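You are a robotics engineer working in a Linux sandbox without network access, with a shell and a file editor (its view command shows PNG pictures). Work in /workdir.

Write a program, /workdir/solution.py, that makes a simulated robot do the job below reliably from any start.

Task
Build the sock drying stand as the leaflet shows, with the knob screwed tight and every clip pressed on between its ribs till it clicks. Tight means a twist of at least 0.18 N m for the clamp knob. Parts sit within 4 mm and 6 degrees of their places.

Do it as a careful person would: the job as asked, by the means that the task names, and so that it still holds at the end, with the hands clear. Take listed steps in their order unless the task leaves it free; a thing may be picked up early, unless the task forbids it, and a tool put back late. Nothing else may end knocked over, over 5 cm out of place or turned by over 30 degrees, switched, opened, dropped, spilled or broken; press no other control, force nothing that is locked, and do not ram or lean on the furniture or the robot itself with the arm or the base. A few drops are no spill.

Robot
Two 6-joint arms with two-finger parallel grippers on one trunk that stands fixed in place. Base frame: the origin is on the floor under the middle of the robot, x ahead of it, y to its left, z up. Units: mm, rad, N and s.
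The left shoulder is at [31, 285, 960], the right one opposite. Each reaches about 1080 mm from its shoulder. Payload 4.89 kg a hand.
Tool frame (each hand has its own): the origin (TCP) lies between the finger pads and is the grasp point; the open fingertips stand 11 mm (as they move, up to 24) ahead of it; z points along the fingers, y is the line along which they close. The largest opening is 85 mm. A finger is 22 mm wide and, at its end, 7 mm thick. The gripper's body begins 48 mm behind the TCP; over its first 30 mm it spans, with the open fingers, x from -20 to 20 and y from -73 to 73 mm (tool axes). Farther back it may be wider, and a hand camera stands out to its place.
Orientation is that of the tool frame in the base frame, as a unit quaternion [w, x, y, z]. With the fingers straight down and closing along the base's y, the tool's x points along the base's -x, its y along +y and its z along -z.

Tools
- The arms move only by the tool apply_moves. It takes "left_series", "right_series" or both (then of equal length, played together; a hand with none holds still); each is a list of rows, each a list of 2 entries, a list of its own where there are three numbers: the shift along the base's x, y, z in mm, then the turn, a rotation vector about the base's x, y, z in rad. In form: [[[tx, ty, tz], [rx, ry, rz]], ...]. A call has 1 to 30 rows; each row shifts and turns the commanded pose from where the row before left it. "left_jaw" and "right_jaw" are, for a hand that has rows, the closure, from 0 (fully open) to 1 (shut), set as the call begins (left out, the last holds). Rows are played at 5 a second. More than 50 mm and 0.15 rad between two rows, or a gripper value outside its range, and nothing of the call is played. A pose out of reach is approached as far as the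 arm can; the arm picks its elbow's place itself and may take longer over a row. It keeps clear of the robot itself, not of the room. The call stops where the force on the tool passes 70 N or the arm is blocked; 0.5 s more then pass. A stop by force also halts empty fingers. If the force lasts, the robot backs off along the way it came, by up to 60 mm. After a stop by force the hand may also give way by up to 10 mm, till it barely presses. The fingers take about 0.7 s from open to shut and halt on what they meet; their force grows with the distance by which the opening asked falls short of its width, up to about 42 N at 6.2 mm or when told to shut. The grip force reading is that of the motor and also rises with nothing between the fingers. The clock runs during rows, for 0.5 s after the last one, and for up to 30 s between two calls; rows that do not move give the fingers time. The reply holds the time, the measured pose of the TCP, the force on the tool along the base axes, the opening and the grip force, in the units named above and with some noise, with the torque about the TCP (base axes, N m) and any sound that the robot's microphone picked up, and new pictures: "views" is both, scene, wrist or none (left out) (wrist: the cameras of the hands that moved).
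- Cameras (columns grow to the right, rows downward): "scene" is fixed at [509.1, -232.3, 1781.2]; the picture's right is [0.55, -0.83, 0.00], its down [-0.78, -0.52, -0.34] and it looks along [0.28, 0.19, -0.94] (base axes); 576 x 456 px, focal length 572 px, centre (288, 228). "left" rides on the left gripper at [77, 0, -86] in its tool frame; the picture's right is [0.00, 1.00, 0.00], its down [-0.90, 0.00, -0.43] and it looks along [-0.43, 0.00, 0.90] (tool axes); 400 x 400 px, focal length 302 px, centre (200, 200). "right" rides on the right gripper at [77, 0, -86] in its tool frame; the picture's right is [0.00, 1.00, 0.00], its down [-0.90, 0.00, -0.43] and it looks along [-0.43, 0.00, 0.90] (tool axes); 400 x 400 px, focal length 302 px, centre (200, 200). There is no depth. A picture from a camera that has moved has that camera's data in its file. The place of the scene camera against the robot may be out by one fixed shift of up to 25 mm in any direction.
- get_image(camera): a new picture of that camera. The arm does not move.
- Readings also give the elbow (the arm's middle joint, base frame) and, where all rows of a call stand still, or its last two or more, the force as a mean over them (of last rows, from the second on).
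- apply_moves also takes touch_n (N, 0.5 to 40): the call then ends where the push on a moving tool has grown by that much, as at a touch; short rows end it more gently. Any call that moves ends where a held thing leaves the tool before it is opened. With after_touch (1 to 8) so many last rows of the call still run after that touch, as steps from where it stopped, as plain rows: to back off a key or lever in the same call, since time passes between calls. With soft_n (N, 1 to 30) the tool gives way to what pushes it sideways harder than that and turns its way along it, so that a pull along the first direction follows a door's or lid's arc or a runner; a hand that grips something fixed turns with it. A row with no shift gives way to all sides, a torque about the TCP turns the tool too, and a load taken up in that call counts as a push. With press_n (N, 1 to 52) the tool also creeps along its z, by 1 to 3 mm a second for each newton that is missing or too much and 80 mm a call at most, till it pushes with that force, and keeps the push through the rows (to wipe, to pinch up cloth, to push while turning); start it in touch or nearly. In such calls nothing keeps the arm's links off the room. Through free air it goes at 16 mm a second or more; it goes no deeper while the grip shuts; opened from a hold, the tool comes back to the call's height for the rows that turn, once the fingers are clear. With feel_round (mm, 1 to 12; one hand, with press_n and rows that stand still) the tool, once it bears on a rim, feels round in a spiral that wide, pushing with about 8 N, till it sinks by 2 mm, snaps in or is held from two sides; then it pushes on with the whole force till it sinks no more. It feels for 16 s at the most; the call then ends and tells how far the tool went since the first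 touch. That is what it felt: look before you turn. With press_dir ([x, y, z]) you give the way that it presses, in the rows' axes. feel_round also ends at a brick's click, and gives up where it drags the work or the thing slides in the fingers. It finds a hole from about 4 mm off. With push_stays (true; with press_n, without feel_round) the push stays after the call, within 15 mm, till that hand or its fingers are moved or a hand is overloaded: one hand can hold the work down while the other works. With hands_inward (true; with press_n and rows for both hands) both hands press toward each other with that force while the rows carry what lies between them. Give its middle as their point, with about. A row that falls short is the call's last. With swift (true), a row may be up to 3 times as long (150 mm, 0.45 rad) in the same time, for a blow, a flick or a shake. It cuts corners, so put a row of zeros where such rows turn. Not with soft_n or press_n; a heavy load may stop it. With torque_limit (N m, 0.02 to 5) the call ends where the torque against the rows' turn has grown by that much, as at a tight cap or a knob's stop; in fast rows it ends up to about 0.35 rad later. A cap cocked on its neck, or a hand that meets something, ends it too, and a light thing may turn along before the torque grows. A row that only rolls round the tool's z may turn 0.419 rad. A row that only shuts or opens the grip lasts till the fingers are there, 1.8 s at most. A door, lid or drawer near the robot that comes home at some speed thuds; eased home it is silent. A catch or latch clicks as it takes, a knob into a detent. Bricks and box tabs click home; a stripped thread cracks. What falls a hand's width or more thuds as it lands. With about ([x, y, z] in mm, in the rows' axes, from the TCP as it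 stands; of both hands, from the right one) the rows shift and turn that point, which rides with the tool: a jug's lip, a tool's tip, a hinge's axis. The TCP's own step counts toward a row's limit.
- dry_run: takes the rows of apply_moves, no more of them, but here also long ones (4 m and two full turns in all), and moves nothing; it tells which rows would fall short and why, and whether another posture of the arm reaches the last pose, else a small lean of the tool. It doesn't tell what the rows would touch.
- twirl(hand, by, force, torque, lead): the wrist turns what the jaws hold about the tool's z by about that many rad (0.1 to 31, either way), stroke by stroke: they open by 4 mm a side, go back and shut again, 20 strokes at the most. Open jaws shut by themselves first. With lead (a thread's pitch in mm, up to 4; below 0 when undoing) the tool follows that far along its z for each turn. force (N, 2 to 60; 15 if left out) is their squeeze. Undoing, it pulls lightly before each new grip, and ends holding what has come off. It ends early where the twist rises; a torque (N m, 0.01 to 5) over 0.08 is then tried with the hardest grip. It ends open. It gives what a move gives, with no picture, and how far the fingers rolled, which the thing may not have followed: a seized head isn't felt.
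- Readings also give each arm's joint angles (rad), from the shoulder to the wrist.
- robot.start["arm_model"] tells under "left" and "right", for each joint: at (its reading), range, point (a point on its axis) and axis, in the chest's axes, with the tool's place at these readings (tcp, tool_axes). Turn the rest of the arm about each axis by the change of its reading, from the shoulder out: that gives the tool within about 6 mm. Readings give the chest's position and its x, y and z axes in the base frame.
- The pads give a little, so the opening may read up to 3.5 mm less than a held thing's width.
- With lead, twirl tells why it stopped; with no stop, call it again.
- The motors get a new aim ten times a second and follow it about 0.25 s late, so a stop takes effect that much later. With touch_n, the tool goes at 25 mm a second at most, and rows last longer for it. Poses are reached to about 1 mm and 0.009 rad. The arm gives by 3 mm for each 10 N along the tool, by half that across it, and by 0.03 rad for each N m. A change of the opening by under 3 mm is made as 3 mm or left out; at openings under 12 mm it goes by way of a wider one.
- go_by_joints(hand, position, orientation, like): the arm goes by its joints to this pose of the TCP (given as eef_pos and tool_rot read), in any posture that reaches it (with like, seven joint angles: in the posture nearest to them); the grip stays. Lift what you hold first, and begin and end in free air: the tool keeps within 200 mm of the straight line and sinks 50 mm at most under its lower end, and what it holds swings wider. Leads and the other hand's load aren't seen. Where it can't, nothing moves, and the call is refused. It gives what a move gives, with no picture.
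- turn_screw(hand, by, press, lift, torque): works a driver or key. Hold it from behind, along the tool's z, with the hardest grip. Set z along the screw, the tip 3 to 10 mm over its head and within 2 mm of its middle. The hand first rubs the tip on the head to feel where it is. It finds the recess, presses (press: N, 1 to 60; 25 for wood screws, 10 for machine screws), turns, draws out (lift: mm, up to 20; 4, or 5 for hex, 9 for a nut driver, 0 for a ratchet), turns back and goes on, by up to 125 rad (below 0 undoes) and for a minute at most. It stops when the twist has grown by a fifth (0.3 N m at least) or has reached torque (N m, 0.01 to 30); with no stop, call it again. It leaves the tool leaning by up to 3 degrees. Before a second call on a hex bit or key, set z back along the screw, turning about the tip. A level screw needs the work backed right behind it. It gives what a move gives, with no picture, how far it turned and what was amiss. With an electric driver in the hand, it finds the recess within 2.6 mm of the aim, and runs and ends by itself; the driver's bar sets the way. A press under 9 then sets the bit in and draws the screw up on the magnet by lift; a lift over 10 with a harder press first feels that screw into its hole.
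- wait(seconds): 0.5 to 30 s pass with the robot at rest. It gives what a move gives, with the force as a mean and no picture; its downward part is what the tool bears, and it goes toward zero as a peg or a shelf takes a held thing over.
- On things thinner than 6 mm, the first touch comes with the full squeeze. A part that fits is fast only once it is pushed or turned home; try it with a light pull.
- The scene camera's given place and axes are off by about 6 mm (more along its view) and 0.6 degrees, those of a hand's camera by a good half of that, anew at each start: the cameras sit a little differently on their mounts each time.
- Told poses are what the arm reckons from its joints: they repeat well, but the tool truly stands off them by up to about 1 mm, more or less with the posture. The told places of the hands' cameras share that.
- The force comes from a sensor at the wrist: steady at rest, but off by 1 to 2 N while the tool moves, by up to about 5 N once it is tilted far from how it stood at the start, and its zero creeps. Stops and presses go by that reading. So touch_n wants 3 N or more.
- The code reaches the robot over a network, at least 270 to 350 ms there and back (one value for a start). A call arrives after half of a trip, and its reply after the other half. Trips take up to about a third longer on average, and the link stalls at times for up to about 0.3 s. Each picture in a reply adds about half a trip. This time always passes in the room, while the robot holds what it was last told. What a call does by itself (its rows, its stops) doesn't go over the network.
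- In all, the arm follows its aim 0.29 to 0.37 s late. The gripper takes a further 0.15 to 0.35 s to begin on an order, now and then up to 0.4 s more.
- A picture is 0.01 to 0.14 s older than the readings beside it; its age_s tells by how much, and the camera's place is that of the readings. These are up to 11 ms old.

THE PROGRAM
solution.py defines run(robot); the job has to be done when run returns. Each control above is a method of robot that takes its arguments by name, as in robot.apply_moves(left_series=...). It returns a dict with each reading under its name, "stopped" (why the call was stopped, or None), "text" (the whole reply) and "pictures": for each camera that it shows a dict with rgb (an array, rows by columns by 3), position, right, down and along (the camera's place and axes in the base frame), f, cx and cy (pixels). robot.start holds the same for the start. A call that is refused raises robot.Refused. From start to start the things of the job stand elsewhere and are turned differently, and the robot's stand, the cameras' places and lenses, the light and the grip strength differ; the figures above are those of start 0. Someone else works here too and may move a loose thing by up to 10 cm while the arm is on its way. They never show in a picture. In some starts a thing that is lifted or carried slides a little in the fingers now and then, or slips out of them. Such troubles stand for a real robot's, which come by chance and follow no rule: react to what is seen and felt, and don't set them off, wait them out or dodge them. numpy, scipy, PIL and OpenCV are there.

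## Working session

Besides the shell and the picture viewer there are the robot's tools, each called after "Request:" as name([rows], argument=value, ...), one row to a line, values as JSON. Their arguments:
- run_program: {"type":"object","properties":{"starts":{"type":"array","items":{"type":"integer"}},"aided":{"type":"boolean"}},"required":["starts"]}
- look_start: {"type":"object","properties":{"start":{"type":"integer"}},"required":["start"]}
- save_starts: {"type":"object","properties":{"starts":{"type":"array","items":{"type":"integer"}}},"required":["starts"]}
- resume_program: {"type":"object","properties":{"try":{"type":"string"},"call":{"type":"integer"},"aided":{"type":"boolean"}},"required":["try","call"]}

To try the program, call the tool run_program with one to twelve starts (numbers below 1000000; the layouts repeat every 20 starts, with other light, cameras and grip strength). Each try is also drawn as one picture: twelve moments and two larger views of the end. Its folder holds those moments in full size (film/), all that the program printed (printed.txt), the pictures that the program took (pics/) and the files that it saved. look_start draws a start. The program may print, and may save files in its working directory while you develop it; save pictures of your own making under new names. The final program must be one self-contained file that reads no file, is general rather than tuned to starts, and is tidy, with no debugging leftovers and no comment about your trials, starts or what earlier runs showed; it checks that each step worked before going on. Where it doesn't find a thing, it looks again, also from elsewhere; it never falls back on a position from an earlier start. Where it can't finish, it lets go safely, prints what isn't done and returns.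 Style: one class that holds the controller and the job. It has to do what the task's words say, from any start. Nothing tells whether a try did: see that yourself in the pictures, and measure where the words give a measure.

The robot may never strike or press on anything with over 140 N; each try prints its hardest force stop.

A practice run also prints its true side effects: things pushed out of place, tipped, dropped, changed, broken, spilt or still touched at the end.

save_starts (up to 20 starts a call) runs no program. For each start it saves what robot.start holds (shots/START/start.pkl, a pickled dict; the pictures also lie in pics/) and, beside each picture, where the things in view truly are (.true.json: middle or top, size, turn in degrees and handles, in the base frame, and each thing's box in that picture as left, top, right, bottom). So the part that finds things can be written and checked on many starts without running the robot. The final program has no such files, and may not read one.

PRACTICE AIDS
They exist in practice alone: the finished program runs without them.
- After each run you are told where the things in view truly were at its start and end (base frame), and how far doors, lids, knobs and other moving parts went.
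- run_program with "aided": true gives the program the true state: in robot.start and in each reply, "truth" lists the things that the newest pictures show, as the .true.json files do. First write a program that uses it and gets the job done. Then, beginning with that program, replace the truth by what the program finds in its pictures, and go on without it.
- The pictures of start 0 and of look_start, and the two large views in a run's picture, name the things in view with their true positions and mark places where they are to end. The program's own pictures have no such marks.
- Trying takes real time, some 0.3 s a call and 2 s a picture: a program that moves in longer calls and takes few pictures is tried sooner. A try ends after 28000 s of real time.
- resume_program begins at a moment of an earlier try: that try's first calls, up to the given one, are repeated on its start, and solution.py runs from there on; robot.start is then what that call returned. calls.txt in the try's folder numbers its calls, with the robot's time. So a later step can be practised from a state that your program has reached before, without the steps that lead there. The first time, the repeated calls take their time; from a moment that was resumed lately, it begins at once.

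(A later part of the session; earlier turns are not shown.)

```bash
cd /workdir && cat src/b_vision.py
```

```text
# ---------------------------------------------------------------------------- vision

# How far a fit may shift (mm) and turn (rad) a thing from where it is thought to be.
ON_TABLE = (15, 15, 0.05, 1e-3, 1e-3, 0.3)
SEEN_BEFORE = (2.5, 2.5, 0.05, 1e-3, 1e-3, 0.04)
AS_GRASPED = (1.0, 0.3, 0.5, 0.003, 0.01, 0.003)
SLID = (2, 0.3, 2, 0.003, 0.02, 0.003)
SWUNG = (5, 0.3, 5, 0.003, 0.15, 0.003)
SQUARED = (15, 15, 0.05, 1e-3, 1e-3, 2e-3)
OFFERED = (2, 2, 0.7, 0.005, 0.005, 0.02)

TABLE_MIDDLE = make_shape([("brown", box((x, x + 80), (y, y + 140), (TABLE - 1, TABLE)))
                           for x in range(660, 1050, 80) for y in range(-420, 550, 140)])
PADS = make_shape([("dark", np.array([(x, side * y, z) for y in (42.5, 44.5) for x, z in
                                      ((11, -27), (11, 7.5), (8.5, 10), (-8.5, 10), (-11, 7.5), (-11, -27))]))
                   for side in (1, -1)])


def rest(kind, rotation, headings, period=2 * np.pi, usual=True, lift=0.0):
    """One way for a thing to lie on a level top, at evenly spread headings."""
    return Record(usual=usual, poses=[pose(lift * Z, Z * period * k / headings) @ lying(kind, rotation)
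                                      for k in range(headings)])


def clip_rests(kind):
    return [rest(kind, 0 * X, 12, np.pi), rest(kind, QUARTER * Y, 24),
            rest(kind, np.pi * X, 12, np.pi, usual=False), rest(kind, QUARTER * X, 24, usual=False),
            rest(kind, 113 * DEGREE * X, 24, usual=False)]


RESTS = dict(
    foot=[rest("foot", 0 * X, 6, QUARTER)],
    batten=[rest("batten", 0 * X, 24, np.pi)],
    hub=[rest("hub", 0 * X, 9, QUARTER), rest("hub", QUARTER * X, 12, np.pi, usual=False)],
    pole=[rest("pole", QUARTER * Y, 72)],
    knob=[rest("knob", 0 * X, 3, QUARTER / 2), rest("knob", np.pi * X, 1, usual=False),
          rest("knob", -109 * DEGREE * X, 18, usual=False)],
    arm=[rest("arm", QUARTER * X, 48), rest("arm", -QUARTER * X, 48), rest("arm", 8.9 * DEGREE * Y, 48),
         rest("arm", np.pi * X, 48, usual=False)],
    blue=clip_rests("blue"), yellow=clip_rests("yellow"))
ACROSS_BATTEN = rest("arm", 0 * X, 48, lift=-20)
LEAST_AREA = dict(foot=6000, batten=2000, hub=900, pole=1100, knob=450, arm=550, blue=300, yellow=300)
SUPPORTS = dict(batten=BATTEN_TOP, foot=DISC_TOP)


def ramp(values, low, high):
    return np.clip((values - low) / (high - low), 0, 1)


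def colour_maps(rgb, on_table):
    """How far each pixel is of each colour (0 to 1), with the table's brown as the reference."""
    log = np.log(cv2.GaussianBlur(rgb, (0, 0), 0.6) + 4)
    red, blue, light = log[..., 0] - log[..., 1], log[..., 2] - log[..., 1], log.mean(2)
    glare = ramp(log.max(2), 5.2, 5.4)      # there the colours fade, and the cast with them
    pale_cool, pale_bluish = glare * ramp(-red, 0.04, 0.1), ramp(blue, 0.04, 0.075)
    pale_yellow = glare * ramp(-blue - 3 * np.maximum(red, 0), 0.03, 0.09)
    table = np.array([0.2, -0.26, 5.0])
    brown = (red > 0.03) & (blue < -0.05) & (blue > -0.6) & (light > 4.2)
    brown &= on_table | ((brown & on_table).sum() < 2000)
    for _ in range(2):
        if brown.sum() > 2000:
            table = np.array([np.median(values[brown]) for values in (red, blue, light)])
        brown &= (red > table[0] - 0.08) & (blue < table[1] + 0.09)
    gain = 0.46 / np.clip(table[0] - table[1] + 0.12, 0.28, 0.46)    # in a strong light all colours are paler
    red, blue, light = gain * (red - table[0]) + 0.2, gain * (blue - table[1]) - 0.26, light - table[2]
    warmth, yellowness = (red - blue) / 0.46, -1.3 * red - blue
    lit = ramp(light, -1.5, -1.1)
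    cool = np.maximum(ramp(-red, 0.1, 0.22) * lit, pale_cool)
    bluish = (1 - glare) * ramp((blue + 0.26) / np.maximum(0.2 - red, 0.05), 0.45, 0.58) + glare * pale_bluish
    neutral = ramp(warmth, 0.7, 0.45) * (1 - cool) * (1 - pale_yellow)
    return dict(
        blue=np.maximum(ramp(blue - red, 0.1, 0.28) * lit, pale_cool) * bluish, teal=cool * (1 - bluish),
        yellow=np.maximum(ramp(yellowness, 0.24, 0.4) * ramp(-blue, 0.3, 0.45) * lit, pale_yellow),
        white=neutral * ramp(light + 0.3 * warmth, 0.1, 0.25), steel=neutral,
        grey=neutral * ramp(warmth, 0.55, 0.3) * ramp(light, 0.45, 0.25),
        tan=ramp(yellowness + 0.4 * np.maximum(light, 0), 0.08, 0.16) * ramp(warmth, 0.5, 0.7) * ramp(light, -0.4, -0.2),
        dark=ramp(light, -0.3, -0.7))


def make_view(picture, tool, opening, mount):
    """A hand camera's picture; mount is what that camera's told place lacks, in tool axes."""
    rgb = np.asarray(picture["rgb"], np.float32)
    view = Record(
        rgb=rgb, size=rgb.shape[:2], focal=picture["f"],
        eye=np.array(picture["position"], float) + tool[:3, :3] @ mount,
        axes=np.array([picture[name] for name in ("right", "down", "along")], float),
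        centre=np.array([picture["cx"], picture["cy"]]) - 0.5,
        gripper=Record(shape=gripper_shape(round(opening)), pose=tool))
    view.maps = colour_maps(rgb, silhouette(view, TABLE_MIDDLE, np.eye(4)) > 0)
    return view


def project(view, points):
    local = (points - view.eye) @ view.axes.T
    return view.centre + view.focal * local[..., :2] / np.maximum(local[..., 2:], 5)


def in_view(view, point):
    return np.abs(project(view, point) - view.centre).max() < 0.5 * view.size[0]


def rays(view, pixels):
    return unit((pixels - view.centre) / view.focal @ view.axes[:2] + view.axes[2])


def at_height(view, pixels, z):
    """Where the rays of these pixels come down to a height."""
    along = rays(view, pixels)
    return view.eye + along * (z - view.eye[2]) / np.minimum(along[..., 2:], -0.05)


def sample(image, pixels):
    """An image's values between its pixels, at an array of rows of places."""
    pixels = pixels.astype(np.float32)
    return cv2.remap(image, pixels[..., 0], pixels[..., 1], cv2.INTER_LINEAR, borderMode=cv2.BORDER_REPLICATE)


def silhouette(view, shape, at, colour=None):
    """The mask of a shape in a view, or of its solids of one colour."""
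    mask = np.zeros(view.size, np.uint8)
    pixels = np.round(np.clip(project(view, placed(at, shape.corners)), -3000, 3000) * 16).astype(np.int32)
    for corners, own_colour in zip(np.split(pixels, shape.splits), shape.colours):
        if colour in (None, own_colour):
            cv2.fillConvexPoly(mask, cv2.convexHull(corners), 1, shift=4)
    return mask


def first_hits(view, pixels, things):
    """The distance, the colour and the thing's index of what the ray of each pixel meets first."""
    along = rays(view, pixels)
    depth, colour, owner = np.full(len(along), np.inf), np.full(len(along), "", "U8"), np.full(len(along), -1)
    for index, thing in enumerate(things):
        way = middle_of(thing) - view.eye
        near = np.nonzero(way @ way - np.maximum(along @ way, 0) ** 2 < thing.shape.radius ** 2)[0]
        if len(near):
            planes = thing.shape.planes
            slope = planes[..., :3] @ (along[near] @ thing.pose[:3, :3]).T + 1e-9
            reach = -(planes @ np.append(placed(inverse(thing.pose), view.eye), 1))[..., None] / slope
            enter = np.where(slope < 0, reach, 0).max(1)
            enter[enter >= np.where(slope > 0, reach, np.inf).min(1)] = np.inf
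            nearer = enter.min(0) < depth[near]
            hit = near[nearer]
            depth[hit], owner[hit] = enter.min(0)[nearer], index
            colour[hit] = thing.shape.colours[enter.argmin(0)[nearer]]
    return depth, colour, owner


def outline(view, thing, others):
    """Points along those edges of a thing that should show, with their outward normals in the view."""
    edges = thing.shape.edges
    eye = np.append(placed(inverse(thing.pose), view.eye), 1)
    a, b, near = project(view, placed(thing.pose, [edges.a, edges.b, edges.near]))
    shows = ((edges.first @ eye > 0) != (edges.second @ eye > 0)) & ~np.isin(edges.colour, ("mirror", "steel"))
    if thing.shape is SHAPES["pole"] and thing.pose[2, 0] > -0.9:
        shows &= edges.colour != "white"    # the polished pole looks white only where it faces up
    counts = np.where(shows, np.clip((norm(b - a, axis=1) - 1) // 2.5, 0, 70), 0).astype(int)
    edge = np.repeat(np.arange(len(counts)), counts)
    share = (np.arange(len(edge)) - (np.cumsum(counts) - counts)[edge] + 1) / (counts[edge] + 1)
    points = placed(thing.pose, edges.a[edge] + share[:, None] * (edges.b - edges.a)[edge])
    pixels, normals = project(view, points), unit((b - a)[edge][:, ::-1] * (1, -1))
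    normals *= np.sign(((pixels - near[edge]) * normals).sum(1))[:, None]
    colours, rim = edges.colour[edge], edges.rim[edge]
    depth, colour, owner = (values.reshape(2, -1) for values in first_hits(
        view, np.vstack([pixels - normals, pixels + 2 * normals]), [thing, *others]))
    keep = ((owner[0] == 0) & (colour[0] == colours) & (rim | (colour[1] != colours))
            & (depth[1] > norm(points - view.eye, axis=1) - 4)
            & (np.minimum(pixels, np.array(view.size[::-1]) - 1 - pixels).min(1) > 3))
    return points[keep], pixels[keep], normals[keep], colours[keep], rim[keep]


def outlines(view, things, others):
    """The outlines of several things, which may hide one another, as one."""
    parts = [outline(view, thing, without(things, thing) + others) for thing in things]
    return Record(**dict(zip(("points", "pixels", "normals", "colours", "rim"), map(np.concatenate, zip(*parts)))))


def edge_offsets(view, line, reach):
    """How far out along each normal the picture's edge lies (px), and how clear it is (0 to 1)."""
    steps = np.arange(-reach - 2, reach + 2.1, 0.5)
    spots = line.pixels[:, None] + steps[:, None] * line.normals[:, None]
    aside = 0.6 * (line.normals[:, ::-1] * (1, -1))[:, None]
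    rgb = (sample(view.rgb, spots + aside) + sample(view.rgb, spots - aside)) / 2
    within = np.zeros(spots.shape[:2])
    for colour in set(line.colours):
        within[line.colours == colour] = sample(view.maps[colour], spots[line.colours == colour])
    if line.rim.any():
        light = rgb[line.rim].mean(2)
        within[line.rim] *= ramp(light / (np.percentile(light * within[line.rim], 75) + 1), 0.55, 0.85)
    slope = norm(rgb[:, 5:-3] - rgb[:, 3:-5], axis=2)
    leaves = np.clip(within[:, :-8] - within[:, 8:], 0, 1)
    steps = steps[4:-4]
    merit = np.sqrt(slope) * (0.1 + leaves) * (1 - 0.4 * (steps / reach) ** 2)
    merit[:, 1:-1] *= (slope[:, 1:-1] >= slope[:, :-2]) & (slope[:, 1:-1] >= slope[:, 2:])
    best, row = merit[:, 1:-1].argmax(1) + 1, np.arange(len(merit))
    before, peak, after = (slope[row, best + k] for k in (-1, 0, 1))
    offsets = steps[best] + 0.25 * (after - before) / np.maximum(2 * peak - before - after, 1e-3)
    return offsets, ramp(peak, 3, 12) * (0.15 + 0.85 * leaves[row, best]) * (merit[row, best] > 0)


def fit(view, things, others, spread, frame=None, reaches=(7, 4, 2.5, 2), start=np.eye(4)):
    """Moves things as one body onto the picture's edges, as far as spread allows in frame's axes.

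    Gives that motion, the number of edge points, the share of them that found their edge,
    and the least such share among those that face one way.
    """
    frame = pose(middle_of(things[0])) if frame is None else frame
    stiffness = np.diag(1 / np.array([*spread, 0.4]) ** 2)
    change, motion = np.append(start[:3, 3], [*turn_between(np.eye(4), start), 0]), frame @ start @ inverse(frame)
    for reach in reaches:
        line = outlines(view, [Record(shape=thing.shape, pose=motion @ thing.pose) for thing in things], others)
        if len(line.points) < 8:
            return Record(motion=np.eye(4), count=0, share=0.0, weakest=0.0)
        offsets, clarity = edge_offsets(view, line, reach)
        wanted, points = (line.pixels * line.normals).sum(1) + offsets, placed(inverse(motion), line.points)
        for scale in reach * np.array([1, 0.5, 0.3, 0.3]):
            world = placed(motion, points)
            pixels = project(view, world)
            misses = wanted - (pixels * line.normals).sum(1) - change[6]
            lean = ((pixels - view.centre) * line.normals).sum(1, keepdims=True)
            pull = ((view.focal * line.normals @ view.axes[:2] - lean * view.axes[2])
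                    / ((world - view.eye) @ view.axes[2])[:, None])
            slopes = np.column_stack([pull @ frame[:3, :3], np.cross(world - frame[:3, 3], pull) @ frame[:3, :3],
                                      np.ones(len(pull))])
            weighted = slopes.T * (0.7 * clarity / (1 + (misses / scale) ** 2))
            change += np.linalg.solve(weighted @ slopes + stiffness, weighted @ misses - stiffness @ change)
            motion = frame @ pose(change[:3], change[3:6]) @ inverse(frame)
    found, weights = ramp(clarity, 0.1, 0.4) * ramp(np.abs(misses), 1.6, 0.8), 1 + 2 * line.rim
    facing = (line.normals @ drum(1, (0,), 36)[:18, :2].T) ** 8
    return Record(motion=motion, count=len(found), share=np.average(found, weights=weights),
                  weakest=((found @ facing + 1) / (facing.sum(0) + 1)).min())


def best_fit(view, things, others, spread, frame, starts, reaches=(12, 7, 4, 2.5, 2)):
    """The best of the fits from where the things are thought to be and from further starts."""
    best = fit(view, things, others, spread, frame, reaches)
    for start in starts:
        if best.share > 0.8 and best.weakest > 0.6:
            break
        result = fit(view, things, others, spread, frame, reaches, start)
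        if result.share + result.weakest > best.share + best.weakest + 0.1 and result.count > best.count / 2:
            best = result
    return best


def mount_error(view):
    """What a camera's told place lacks (tool axes), from where it sees its open fingers' pads."""
    tool = view.gripper.pose
    result = best_fit(view, [Record(shape=PADS, pose=tool)], [], (6, 6, 6, 1e-3, 1e-3, 1e-3), tool,
                      map(pose, box((-4, 4), (-3, 3), (-6, 6))), (14, 8, 4, 2, 2))
    return -(inverse(tool) @ result.motion @ tool)[:3, 3], result.share


def evidence(view, kind, others):
    """For each colour of a kind: 1 where a pixel has it, -1 where not, 0 where other things may be."""
    hidden = silhouette(view, view.gripper.shape, view.gripper.pose)
    for other in others:
        if other.kind not in SUPPORTS:
            hidden |= silhouette(view, other.shape, other.pose)
    hidden = cv2.dilate(hidden, np.ones((5, 5), np.uint8))
    doubt = np.max([view.maps[colour] for colour in ("blue", "yellow", "teal", "white", "steel", "dark")], 0)
    if kind == "batten":
        hidden |= cv2.dilate((view.maps["white"] > 0.5).astype(np.uint8), np.ones((5, 5), np.uint8))
    return {colour: (1 - hidden) * (view.maps[colour] - (1 - view.maps[colour]) * (1 - 0.7 * doubt))
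            for colour in set(SHAPES[kind].colours) - {"mirror"}}


def support_under(point, others, margin=0.0):
    """The batten or the foot, if one of them lies under a point."""
    for other in others:
        if other.kind in SUPPORTS and distance_to(other, [(*point[:2], TABLE + 0.01)])[0] < margin:
            return other
    return None


def guesses(view, kind, maps, pixel, others, again=True):
    """For each way of resting, the poses near a pixel whose silhouettes cover the most evidence."""
    shape, spot = SHAPES[kind], at_height(view, pixel, TABLE + 12)
    rests = [(None, way) for way in RESTS[kind]]
    support = support_under(spot, others, 0.7 * shape.radius) if kind not in SUPPORTS else None
    if support:
        rests += [(support, way) for way in RESTS[kind] + [ACROSS_BATTEN] * (kind == "arm" and support.kind == "batten")]
    axes = tool_axes(unit(spot - view.eye), unit(np.cross(spot - view.eye, view.axes[0]))).T
    per_mm, half = min(0.7, 50 / shape.radius), 1.1 * shape.radius
    small, large = (Record(eye=view.eye, axes=axes, focal=per_mm * norm(spot - view.eye),
                           size=(2 * reach + 1,) * 2, centre=np.full(2, reach))
                    for reach in (int(half * per_mm), int(1.8 * half * per_mm)))
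    grid = project(view, view.eye + 100 * rays(large, np.indices(large.size)[::-1].transpose(1, 2, 0)))
    seen = np.minimum(grid, np.array(view.size[::-1]) - 1 - grid).min(2) >= 0
    windows = {colour: sample(cv2.GaussianBlur(values, (3, 3), 0), grid) * seen for colour, values in maps.items()}
    kept = []
    for support, way in rests:
        scored = []
        for at in way.poses:
            middle = placed(at, shape.middle) + (SUPPORTS[support.kind] * Z if support else 0)
            at = shifted(at, at_height(view, pixel, middle[2]) - placed(at, shape.middle))
            scores = sum(cv2.matchTemplate(window, silhouette(small, shape, at, colour).astype(np.float32),
                                           cv2.TM_CCORR) for colour, window in windows.items())
            _, score, _, corner = cv2.minMaxLoc(scores)
            place = at_height(large, corner + small.centre, middle[2])
            if kind in SUPPORTS or support_under(place, others) is support:
                scored.append((score, way.usual, shifted(at, place - placed(at, shape.middle))))
        chosen = []
        for option in sorted(scored, key=lambda option: -option[0]):
            differs = all(norm(turn_between(option[2], other[2])) > 0.6 for other in chosen)
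            if len(way.poses) < 7 or differs and len(chosen) < 2:
                chosen.append(option)
        kept += chosen
    best, _, at = max(kept, key=lambda option: option[0], default=(0, True, pose(spot - shape.middle)))
    if again and apart(placed(at, shape.middle), spot) > 25:    # the silhouettes hold only near the pixel
        return guesses(view, kind, maps, project(view, placed(at, shape.middle)), others, False)
    return [(usual, at) for score, usual, at in kept if score > 0.55 * best]


def settled(view, thing, others):
    """The pose in which a long part, seen in a level one, comes to rest on what lies under it."""
    at, slopes = thing.pose, np.linspace(-0.4, 0.4, 161)
    pixel = project(view, middle_of(thing))
    along = unit(at[:3, thing.shape.half.argmax()] * (1, 1, 0))
    ground = [other for other in others if other.kind in COUNTS and not other.base]
    for _ in range(3):
        middle, points = placed(at, thing.shape.middle), placed(at, part_points(thing.kind))
        overhead = Record(eye=middle + 1e6 * Z, axes=np.array([X, -Y, -Z]), focal=1e6, centre=0)
        heights = np.maximum(overhead.eye[2] - first_hits(overhead, project(overhead, points), ground)[0], TABLE)
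        lifts = (heights - points[:, 2] - np.outer(slopes, (points - middle) @ along)).max(1)
        at = (pose(at_height(view, pixel, middle[2] + lifts.min()), slopes[lifts.argmin()] * np.cross(along, Z))
              @ pose(-middle) @ at)
    return at


def coverage(view, maps, thing):
    """The evidence that a thing's silhouette covers, all that it could, and what it explains, in square mm."""
    mask, scale = silhouette(view, thing.shape, thing.pose), norm(middle_of(thing) - view.eye) / view.focal
    pixels = np.argwhere(mask)[:, ::-1]
    stride = 1 + len(pixels) // 3000
    pixels = pixels[::stride]
    colours = first_hits(view, pixels, [thing])[1]
    values = np.concatenate([maps[colour][tuple(pixels[colours == colour].T[::-1])] for colour in maps])
    around = cv2.distanceTransform(1 - mask, cv2.DIST_L2, 3) * scale <= 2
    explained = np.max([values_of[around] for values_of in maps.values()], 0).clip(0).sum()
    return np.array([stride * values.sum(), stride * np.abs(values).sum(), explained]) * scale ** 2


def judge(views, all_maps, kind, others, at):
    """Fits a guess to the first view and weighs it against the evidence and the edges of them all."""
    thing, areas, edges = make_thing(kind, at), [], np.zeros(2)
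    for view, maps in zip(views, all_maps):
        if view is views[0]:
            result = fit(view, [thing], [view.gripper, *others], ON_TABLE)
            thing.pose = at = result.motion @ at
        else:
            result = fit(view, [thing], [view.gripper, *others], SEEN_BEFORE, reaches=(5, 2.5, 2))
            at = result.motion @ thing.pose
        areas.append(coverage(view, maps, make_thing(kind, at)))
        edges += result.count * np.array([result.share, 1])
    thing.covered, seen, thing.explained = np.sum(areas, 0)
    thing.share = edges[0] / max(edges[1], 1)
    thing.fair = (thing.covered > (0.7 if kind in SUPPORTS else 0.35) * seen and thing.share > 0.5
                  and areas[0][1] > LEAST_AREA[kind])
    return thing


def seeds(view, maps, kind):
    """The middles of the patches where a kind may lie, each with its promise and its mask."""
    mask = (np.max([maps[colour] for colour in maps if colour != "steel"], 0) > 0.3).astype(np.uint8)
    if kind == "pole":    # its colours blend where they meet
        mask = cv2.morphologyEx(mask, cv2.MORPH_CLOSE, np.ones((5, 5), np.uint8))
    unseen = np.pad(np.abs(list(maps.values())).max(0)[2:-2, 2:-2] < 1e-6, 2, constant_values=True)
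    unseen = cv2.dilate(unseen.astype(np.uint8), np.ones((5, 5), np.uint8))
    count, labels, stats, middles = cv2.connectedComponentsWithStats(mask)
    cut = np.bincount(labels[unseen > 0], minlength=count)
    for label in range(1, count):
        spot = at_height(view, middles[label], TABLE + 12)
        area = stats[label, cv2.CC_STAT_AREA] * (norm(spot - view.eye) / view.focal) ** 2
        if area > LEAST_AREA[kind] and 540 < spot[0] < 1230 and abs(spot[1]) < 750:
            patch = labels == label
            if kind != "pole" or (maps["teal"][patch] > 0.3).sum() > 15:
                promise = min(area / LEAST_AREA[kind], 3) - cut[label] / 10 - norm(middles[label] - view.centre) / 200
                yield promise, middles[label], patch


def find(views, kind, others, count, near=None):
    """Finds up to so many things of a kind, besides the others, that lie at rest in the views."""
    found, rejected = [], [np.zeros(view.size, bool) for view in views]
    for _ in range(count + 5):
        if len(found) == count:
            break
        all_maps = [evidence(view, kind, others + found) for view in views]
        options = []
        for index, view in enumerate(views):
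            for promise, pixel, patch in seeds(view, all_maps[index], kind):
                way = 0 if near is None else norm(at_height(view, pixel, near[2]) - near)
                if rejected[index][patch].mean() < 0.5:
                    options.append((promise - way / 5, index, pixel, patch))
        if not options:
            break
        _, index, pixel, patch = max(options, key=lambda option: option[0])
        spot = at_height(views[index], pixel, TABLE + 12)
        order = [index] + [k for k, view in enumerate(views) if k != index and in_view(view, spot)]
        weigh = functools.partial(judge, [views[k] for k in order], [all_maps[k] for k in order], kind, others + found)
        judged = [(weigh(at), usual) for usual, at in guesses(views[index], kind, all_maps[index], pixel, others + found)]
        for level, usual in list(judged) if near is not None and kind in ("pole", "arm") else ():
            at = settled(views[index], level, others)
            if np.abs(at - level.pose).max() > 2:    # what has been dropped may lean on something
                judged.append((weigh(at), usual))
        fair = [(thing, 1 if usual else 0.85) for thing, usual in judged if thing.fair]
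        if fair:
            most = max(thing.explained for thing, _ in fair)
            weight = 3.5 if kind == "arm" else 0    # only the small peg tells an arm's ends apart
            scores = [(thing.covered - weight * (most - thing.explained)) * thing.share * odds for thing, odds in fair]
            found.append(fair[np.argmax(scores)][0])
        else:
            rejected[index] |= patch
    return found


def find_leaflet(views):
    """The leaflet, from the longest straight white edge that faces the robot; views look away from it."""
    points = []
    for view in views:
        free = cv2.dilate(silhouette(view, view.gripper.shape, view.gripper.pose), np.ones((9, 9), np.uint8)) == 0
        pale = view.maps["steel"] > 0.5
        rows, columns = np.nonzero(pale[1:] & ~pale[:-1] & free[1:])
        points.append(at_height(view, np.column_stack([columns, rows + 1.0]), TABLE)[:, :2])
    points = np.unique(np.round(np.vstack(points) / 3) * 3, axis=0)
    points = points[(points[:, 0] > 800) & (points[:, 0] < 1200) & (np.abs(points[:, 1]) < 650)]
    best, most = None, 50
    for heading in np.arange(-45, 46) * DEGREE:
        depth, side = (points @ turn(heading * Z)[:2, :2]).T
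        cells = np.histogram2d(depth, side, (np.arange(300, 1500, 3), np.arange(-1400, 1400, 4)))[0]
        cells = cv2.dilate((cells > 0).astype(np.float32), np.ones((3, 1), np.uint8))
        votes = cv2.GaussianBlur(cv2.boxFilter(cells, -1, (105, 1), normalize=False), (9, 3), 0)
        _, score, _, (column, row) = cv2.minMaxLoc(votes)
        if score > most:
            best, most = pose(rotation=heading * Z) @ pose((301.5 + 3 * row, 4 * column - 1398, TABLE)), score
    return None if best is None else make_thing("leaflet", best)
```

```bash
cd /workdir && cat src/c_plan.py
```

```text
# ---------------------------------------------------------------------------- the robot's arms

UPPER_ARM, FOREARM, SIDESTEP, WRIST, HAND = 425.0, 392.0, 134.0, 100.0, 242.0
SPARE = np.array([0.1, 0.1, 0.28, 0.15, 0.1, 0.15])      # joint travel that a plan leaves for corrections
STRETCHED = SPARE * (1, 1, 0.25, 1, 1, 1)                # the same for a part that lies far off
ROW_SHIFT, ROW_TURN, ROW_ROLL, MOST_ROWS = 46.0, 0.138, 0.4, 30
FREE = 12.0                # clearance of fast moves
CRUISE = TABLE + 55        # no loose part stands higher than this


def make_arm(start, hand):
    """An arm's data.  The left arm is worked out as the mirror image of the right one."""
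    model = start["arm_model"][hand]
    limits = np.delete(model["range"], 2, 0) + (0.04, -0.04)
    limits[4] = 0.25, 2.8
    return Record(name=hand, base=np.add(start["chest position"], model["point"][0]), limits=limits,
                  mirror=np.array([1, -1 if hand == "left" else 1, 1]), mount=0 * X, part=None, clicked=False)


def dot(a, b):
    return (a * b).sum(-1)


def swung(angle, first, second):
    """The directions at these angles from a first axis towards a second one."""
    return np.cos(angle)[..., None] * first + np.sin(angle)[..., None] * second


def solve(arm, tools, spare=0.0):
    """The joint angles for tool poses, with the elbow up; nan where a pose is out of range."""
    tools = np.asarray(tools)
    across, pointing = tools[..., :3, 0] * arm.mirror, tools[..., :3, 2] * arm.mirror
    wrist = (tools[..., :3, 3] - arm.base) * arm.mirror - HAND * pointing
    with np.errstate(invalid="ignore"):
        heading = np.arctan2(wrist[..., 1], wrist[..., 0]) - np.arcsin(SIDESTEP / apart(wrist, 0))
        out, side = swung(heading, X, Y), swung(heading, Y, -X)
        pitch = np.arctan2(-dot(pointing, out), -pointing[..., 2])
        axis = swung(pitch, out, -Z)
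        far, high = dot(wrist - WRIST * axis, out), (wrist - WRIST * axis)[..., 2]
        elbow = np.arccos((far ** 2 + high ** 2 - UPPER_ARM ** 2 - FOREARM ** 2) / (2 * UPPER_ARM * FOREARM))
        shoulder = np.arctan2(far, high) - np.arctan2(FOREARM * np.sin(elbow), UPPER_ARM + FOREARM * np.cos(elbow))
        roll = np.arctan2(dot(np.cross(across, axis), pointing), -dot(across, axis))
        joints = np.stack([heading, shoulder, elbow, shoulder + elbow - pitch,
                           np.arccos(dot(pointing, side)), roll], -1)
        within = ((joints > arm.limits[:, 0] + spare) & (joints < arm.limits[:, 1] - spare)).all(-1)
    return np.where(within[..., None], joints, np.nan)


def forward(arm, joints):
    """The tool poses for rows of joint angles, and spheres (x, y, z, radius) that cover the links."""
    heading, shoulder, elbow, wrist, bend, roll = np.atleast_2d(joints).T
    out, side, pitch = swung(heading, X, Y), swung(heading, Y, -X), shoulder + elbow - wrist
    upper, fore = UPPER_ARM * swung(shoulder, Z, out), FOREARM * swung(shoulder + elbow, Z, out)
    axis, pointing = swung(pitch, out, -Z), swung(bend, side, swung(pitch, -Z, -out))
    across = swung(roll, -axis, np.cross(axis, pointing)) * arm.mirror
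    knuckle = upper + fore + SIDESTEP * side
    tools = np.tile(np.eye(4), (len(heading), 1, 1))
    tools[:, :3] = np.stack([across, np.cross(pointing * arm.mirror, across), pointing * arm.mirror,
                             arm.base + (knuckle + WRIST * axis + HAND * pointing) * arm.mirror], -1)
    links = ([(k * upper + 138 * side, 70) for k in (0.5, 0.75, 1)]
             + [(upper + k * fore + 7 * side, 62 - 12 * k) for k in np.linspace(0, 1, 9)]
             + [(knuckle - k * side, 52) for k in (160, 90, 45)] + [(knuckle + k * axis, 52) for k in (-30, 10, 55)])
    return tools, np.stack([np.column_stack([arm.base + centre * arm.mirror, np.full(len(centre), radius)])
                            for centre, radius in links], 1)


@functools.lru_cache(maxsize=None)
def hand_spheres(opening):
    """Spheres that cover the gripper, its camera and the last joint, in tool axes."""
    inner, tip = opening / 2, fingertip(opening)
    half = ([(x, inner + 3.75, tip - z, 3.75) for x in (-7, 0, 7) for z in (3.75, 12, 22, 32)]
            + [(x, inner + 10, tip - z, 8) for x in (-4, 4) for z in (16, 28)]
            + [(0, inner + 19, tip - 44, 17), (0, 25, -68, 23), (0, 53, -68, 24), (0, 38, -95, 32)])
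    return np.array(half + [(x, -y, z, radius) for x, y, z, radius in half]
                    + [(0, 0, -70, 23), (66, 0, -100, 33), (86, 0, -103, 33)]
                    + [(0, 0, -z, 49) for z in (105, 140, 175, 210, 245, 275)])


@functools.lru_cache(maxsize=None)
def part_points(kind):
    """Points all along a part's edges."""
    edges = SHAPES[kind].edges
    points = np.vstack([np.linspace(a, b, 2 + int(norm(b - a) / 10)) for a, b in zip(edges.a, edges.b)])
    return points[np.unique(np.round(points / 7) + 0.0, axis=0, return_index=True)[1]]


def body(arm, joints, opening, load=None):
    """For each row of joint angles, the spheres of the whole arm and of a load (kind, pose in the tool).

    With several openings, the fingers are covered at each of them.
    """
    tools, links = forward(arm, joints)
    own = np.vstack([hand_spheres(round(each)) for each in np.atleast_1d(opening)])
    if load:
        own = np.vstack([own, np.pad(placed(load[1], part_points(load[0])), ((0, 0), (0, 1)))])
    centres = own[:, :3] @ tools[:, :3, :3].transpose(0, 2, 1) + tools[:, None, :3, 3]
    return np.hstack([np.dstack([centres, np.tile(own[:, 3], (len(tools), 1))]), links])


def clearance(spheres, things, other=None, floor=TABLE):
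    """For each row of spheres, its least gap to a floor, to things and to the other arm's spheres."""
    centres, radii = spheres[..., :3], spheres[..., 3]
    gaps = centres[..., 2] - radii - floor
    for thing in things:
        way = centres - middle_of(thing)
        near = dot(way, way) < (radii + thing.shape.radius + 2 * FREE) ** 2
        if near.any():
            gaps[near] = np.minimum(gaps[near], distance_to(thing, centres[near]) - radii[near])
    if other is not None:
        ways = cdist(centres.reshape(-1, 3), other[:, :3]) - other[:, 3]
        gaps = np.minimum(gaps, ways.min(1).reshape(gaps.shape) - radii)
    return gaps.min(1)


def rows_needed(tools):
    """For each step between these poses, the share of a row that it takes."""
    tools = np.asarray(tools)
    cosines = ((tools[1:, :3, :3] * tools[:-1, :3, :3]).sum((1, 2)) - 1) / 2
    return np.maximum(norm(np.diff(tools[:, :3, 3], axis=0), axis=1) / ROW_SHIFT,
                      np.arccos(np.clip(cosines, -1, 1)) / ROW_TURN)


def straight(start, end, step=ROW_SHIFT):
    """The poses, one a row, along a straight way."""
    shift, rotation = end[:3, 3] - start[:3, 3], turn_between(start, end)
    count = int(max(norm(shift) / step, norm(rotation) / ROW_TURN)) + 1
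    return [pose(start[:3, 3] + k / count * shift, turn(k / count * rotation) @ start[:3, :3])
            for k in range(1, count + 1)]


def joint_way(arm, start, end, per_row=1):
    """The joint angles, so many a row, of an even move of all joints."""
    rows = int(10 * rows_needed(forward(arm, np.linspace(start, end, 11))[0]).max()) + 1
    return np.linspace(start, end, per_row * rows + 1)[1:]


def route(arm, start, end, things, other, opening, load=None):
    """The tool poses, one a row, of a free way between two postures, or None."""
    def gaps(joints):
        spheres = body(arm, joints, opening, load)
        return np.array([clearance(spheres, [], None, CRUISE).min(), clearance(spheres, things, other).min()])

    def detours(joints):
        tool = forward(arm, joints)[0][0]
        inward = unit((arm.base - tool[:3, 3]) * (1, 1, 0))
        shifts = (0 * X, 50 * inward, 130 * inward, -150 * arm.mirror[1] * Y, -300 * arm.mirror[1] * Y)
        tools = [shifted(tool, up * Z + shift) for up in (25, 70, 130, 200, 280) for shift in shifts]
        if load:    # what slips out of the hand is to fall on the table
            tools = [via for via in tools if via[0, 3] > min(tool[0, 3] - 10, 680)]
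        return [joints] + [via for via in solve(arm, tools, SPARE) if not np.isnan(via[0])]

    postures = detours(start)
    count = len(postures)
    postures += detours(end)
    places = forward(arm, postures)[0][:, :3, 3]
    least = {0: np.minimum(FREE, gaps(start)) - 2, count: np.minimum(FREE, gaps(end)) - 2}

    @functools.lru_cache(maxsize=None)
    def free(a, b):
        needed = np.minimum(least.get(a, FREE), least.get(b, FREE))
        return a == b or (gaps(joint_way(arm, postures[a], postures[b], 3)) > needed).all()

    ways = [(0, a, b, count) for a in range(count) for b in range(count, len(postures))]
    for way in sorted(ways, key=lambda way: norm(np.diff(places[list(way)], axis=0), axis=1).sum()):
        if free(*way[:2]) and free(*way[2:]) and free(*way[1:3]):
            legs = [joint_way(arm, postures[a], postures[b]) for a, b in zip(way, way[1:]) if a != b]
            return list(forward(arm, np.vstack(legs))[0])
    return None


def way_out(arm, tool, direction, least, things, opening, load=None, other=None, spare=STRETCHED):
    """The nearest pose in free air, least or more along a straight line that the hand can follow."""
    for lengths in np.arange(0, 324, 12).reshape(3, -1):
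        tools = np.array([shifted(tool, length * direction) for length in lengths])
        joints = solve(arm, tools, spare)
        reached = np.isnan(joints[:, 0]).cumsum() == 0
        if not reached[0]:
            return None
        spheres = body(arm, joints[reached], opening, load)
        gaps = clearance(spheres, things, other)
        if lengths[0] == 0:
            needed = min(1, gaps[0] - 1) if load else 1    # a load starts out in touch with what bears it
        for at, length, gap, low in zip(tools, lengths, gaps, clearance(spheres, [], None, CRUISE)):
            if gap < needed:
                return None
            if length >= least and min(gap, low) > FREE and (
                    load or clearance(body(arm, solve(arm, at), 10), things)[0] > FREE / 2):
                return at
        if not reached[-1]:
            return None
    return None


# ---------------------------------------------------------------------------- grasps and seats

TILTS = np.array([0, 15, -15, 30, -30, 45, -45, 60, -60]) * DEGREE
SLACK = 18.0               # how much wider than a part the fingers open


def hold(closing, width, bite, beyond, toward=-Z, angles=(0, 180), final=(-1, -1), camera=0 * X,
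         limit=np.inf, cost=0.0):
    """One way to hold a part, in its own axes.

    The fingers close on that width with their tips so far beyond the bite point.  They point at
    one of the angles (degrees) from toward, and reach no farther that way than limit.  At the
    final angles, with the camera on that side, the hand can put the part into its seat.
    """
    return Record(**locals())


CLIP_HOLDS = [hold(Y, 21, (0, 0, 46), 9, angles=(0, 95), final=(0, 31), limit=-36),
              hold(X, 16, (0, 0, 40), 8, cost=1), hold(Z, 53, (0, 0, 26.5), 4, cost=3)]
HOLDS = dict(
    foot=[hold(axis, 32, (0, 0, 31), 10, limit=-15) for axis in (X, Y)],
    pole=[hold(axis, 16, (0, 0, z), 5, angles=angles, final=(40, 61), camera=-Z, cost=(z - 75) / 50 + more)
          for axis in (X, Y) for z in (75, 105, 135) for angles, more in (((0, 52), 0), ((52, 180), 0.6))],
    hub=[hold(axis, 58, (0, 0, 12), 5, final=(0, 31)) for axis in (X, Y)],
    arm=[hold(Y, 12, (28, 0, 7), 4.5, final=(0, 31), camera=-X, limit=-1.5, angles=(0, 70)),
         hold(Y, 12, (80, 0, 7), 4.5, cost=1), hold(Z, 14, (80, 0, 7), 5), hold(Z, 14, (22, 0, 7), 5, cost=1),
         hold(X, 8, (0, 0, -8), 4, toward=Z, angles=(40, 50), cost=3)],
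    knob=[way for axis in drum(1, (0,), 16)[1:8:2] for way in (
        hold(axis, 34.5, (0, 0, 15), 8, angles=(0, 95), final=(0, 16), limit=-6.5),
        hold(axis, 48, (0, 0, 2), 6, toward=Z, angles=(0, 95), cost=2))],
    blue=CLIP_HOLDS, yellow=CLIP_HOLDS)


def grasps(kind, at, floor):
    """The grasps of a part in a pose that keep the fingers above a floor; their poses are in its axes."""
    up = at[2, :3]
    for way in HOLDS[kind]:
        if abs(way.closing @ up) > 0.3:
            continue
        down = unit((way.closing @ up) * way.closing - up)
        for tilt in TILTS:
            pointing = turn(tilt * way.closing) @ down
            angle = np.arccos(np.clip(pointing @ way.toward, -1, 1)) / DEGREE
            if not way.angles[0] <= angle <= way.angles[1]:
                continue
            corners = way.bite + way.beyond * pointing + np.outer((11, -11), np.cross(way.closing, pointing))
            corners -= way.toward * max(0, (corners @ way.toward).max() - way.limit)
            corners -= down * max(0, floor + 2.5 - placed(at, corners)[:, 2].min())
            for side in (1, -1):
                axes = tool_axes(pointing, side * way.closing)
                yield Record(pose=pose(corners.mean(0) - fingertip(way.width) * pointing, axes), width=way.width,
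                             final=way.final[0] <= angle <= way.final[1] and axes[:, 0] @ way.camera >= 0,
                             cost=way.cost + 2 * tilt ** 2)


def hooks(part, base):
    """Ways to set the shut fingers behind a part and draw it along, best towards an arm's base.

    Each has the points of the part that will go with the fingers.
    """
    points = placed(part.pose, part_points(part.kind))
    low = points[:, 2].min() + 6.5
    for swing, tilt, share in itertools.product((0, 0.5, -0.5, 1, -1, 1.6, -1.6), (0, 0.5, 0.78), (0.5, 0.13, 0.87)):
        pull = turn(swing * Z) @ unit((base - middle_of(part)) * (1, 1, 0))
        side = np.cross(pull, Z)
        across = points @ side - np.interp(share, (0, 1), ((points @ side).min(), (points @ side).max()))
        near = np.abs(across) < 16
        behind = (points @ pull - np.tan(tilt) * np.maximum(points[:, 2] - low, 0))[near].min() - 3.5 - 11 * np.cos(tilt)
        tip = behind * pull + (points[0] @ side - across[0]) * side + (low + 11 * np.sin(tilt)) * Z
        pointing = -np.cos(tilt) * Z - np.sin(tilt) * pull
        for closing in (side, -side):
            tool = pose(tip - fingertip(0) * pointing, tool_axes(pointing, closing))
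            yield Record(pose=inverse(part.pose) @ tool, pull=pull, points=points if share == 0.5 else points[near],
                         cost=2 * abs(swing) + tilt + 2 * abs(share - 0.5))


def hands_fit(first, second):
    """Whether two open hands can be at these grasps of one part at the same time."""
    a, b = (hand_spheres(round(grasp.width + SLACK)) for grasp in (first, second))
    return (cdist(placed(first.pose, a[:, :3]), placed(second.pose, b[:, :3])) - a[:, 3:] - b[:, 3]).min() > 2


def seat(base, places, turns, rise, entry, rim, window, aside=0.0):
    """Where a kind goes on the part that bears it, and in how many turns about its own z.

    The hand stops to look at rise above the seat, and so far aside that the held part does not
    hide the other.  The part may first touch at entry.  At rim it passes only if it is within
    about window of the middle.
    """
    return Record(base=base, rise=rise, entry=entry, rim=rim, window=window, aside=aside,
                  poses=[place @ pose(rotation=2 * np.pi * k / turns * Z) for place in places for k in range(turns)])


THREAD, PITCH = 7.5, 1.25      # how far the knob goes down the stud once the threads meet, and how far a turn
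SEATS = dict(
    pole=seat("foot", [pose((0, 0, 12))], 4, 52, 32, 32, 0.7),
    hub=seat("pole", [pose((0, 0, 178))], 4, 71, 53, 23, 0.7, 28),
    arm=seat("hub", [pose(rotation=k * QUARTER * Z) @ pose((20, 0, 24)) for k in range(4)], 1, 50, 20, 20, 1.7, 8),
    knob=seat("pole", [pose((0, 0, 216 + THREAD))], 4, 27, 7.5, 7.5, 0.7, 15),
    blue=seat("arm", [pose((52.4, 0, -34))], 2, 69, 51, 44, 2),
    yellow=seat("arm", [pose((108.4, 0, -34))], 2, 69, 51, 44, 2))
CLIPS = ("blue", "yellow")
COUNTS = dict(foot=1, batten=1, hub=1, pole=1, knob=1, arm=4, blue=4, yellow=4)

# The rests in which a part may be set down, each with the number of regrasps that it then still needs.
SET_DOWN = {kind: list(zip(ranks, RESTS[kind])) for kind, ranks in dict(
    pole=(0,), hub=(0, 1), knob=(0, 2, 1), arm=(1, 1, 0), blue=(0, 1), yellow=(0, 1)).items()}
SITE_HEADING = -13 * DEGREE    # the stand's arms then lie aslant to the reach of both hands

# The height at which a part pivots in its seat, and the play that it has there.
PLAY = dict(pole=(16, (0.7, 0.7, 1e-3, 0.02, 0.02, 0.03)), hub=(12, (0.3, 0.3, 1e-3, 0.03, 0.03, 0.02)),
            arm=(0, (0.2, 0.2, 1e-3, 1e-3, 0.04, 0.03)))


def seat_pose(kind, base, place):
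    """The upright pose over which a part goes down into a seat of a base that may lean."""
    at, entry = base.pose @ place, SEATS[kind].entry
    return pose(placed(at, entry * Z) - entry * Z, heading_of(at) * Z)


def search_odds(tool, spread):
    """Level offsets, and how likely a seat lies at each, for these spreads along a tool's x and y."""
    offsets = box(*[np.arange(-6, 6.1, 0.25)] * 2, (0,))
    across = unit(tool[:3, 1] * (1, 1, 0))
    distances = norm(offsets @ np.array([np.cross(across, Z), across]).T / spread, axis=1)
    return offsets, (1 + distances ** 2 / 4) ** -3


def finished_stand(at):
    """The parts of the whole stand, with its foot in this pose."""
    things = [make_thing("foot", at)]
    for kind, where in SEATS.items():
        places = {tuple(place[:3, 3].round()): place for place in where.poses}.values()
        things += [make_thing(kind, base.pose @ place) for base in things if base.kind == where.base for place in places]
    return things
```

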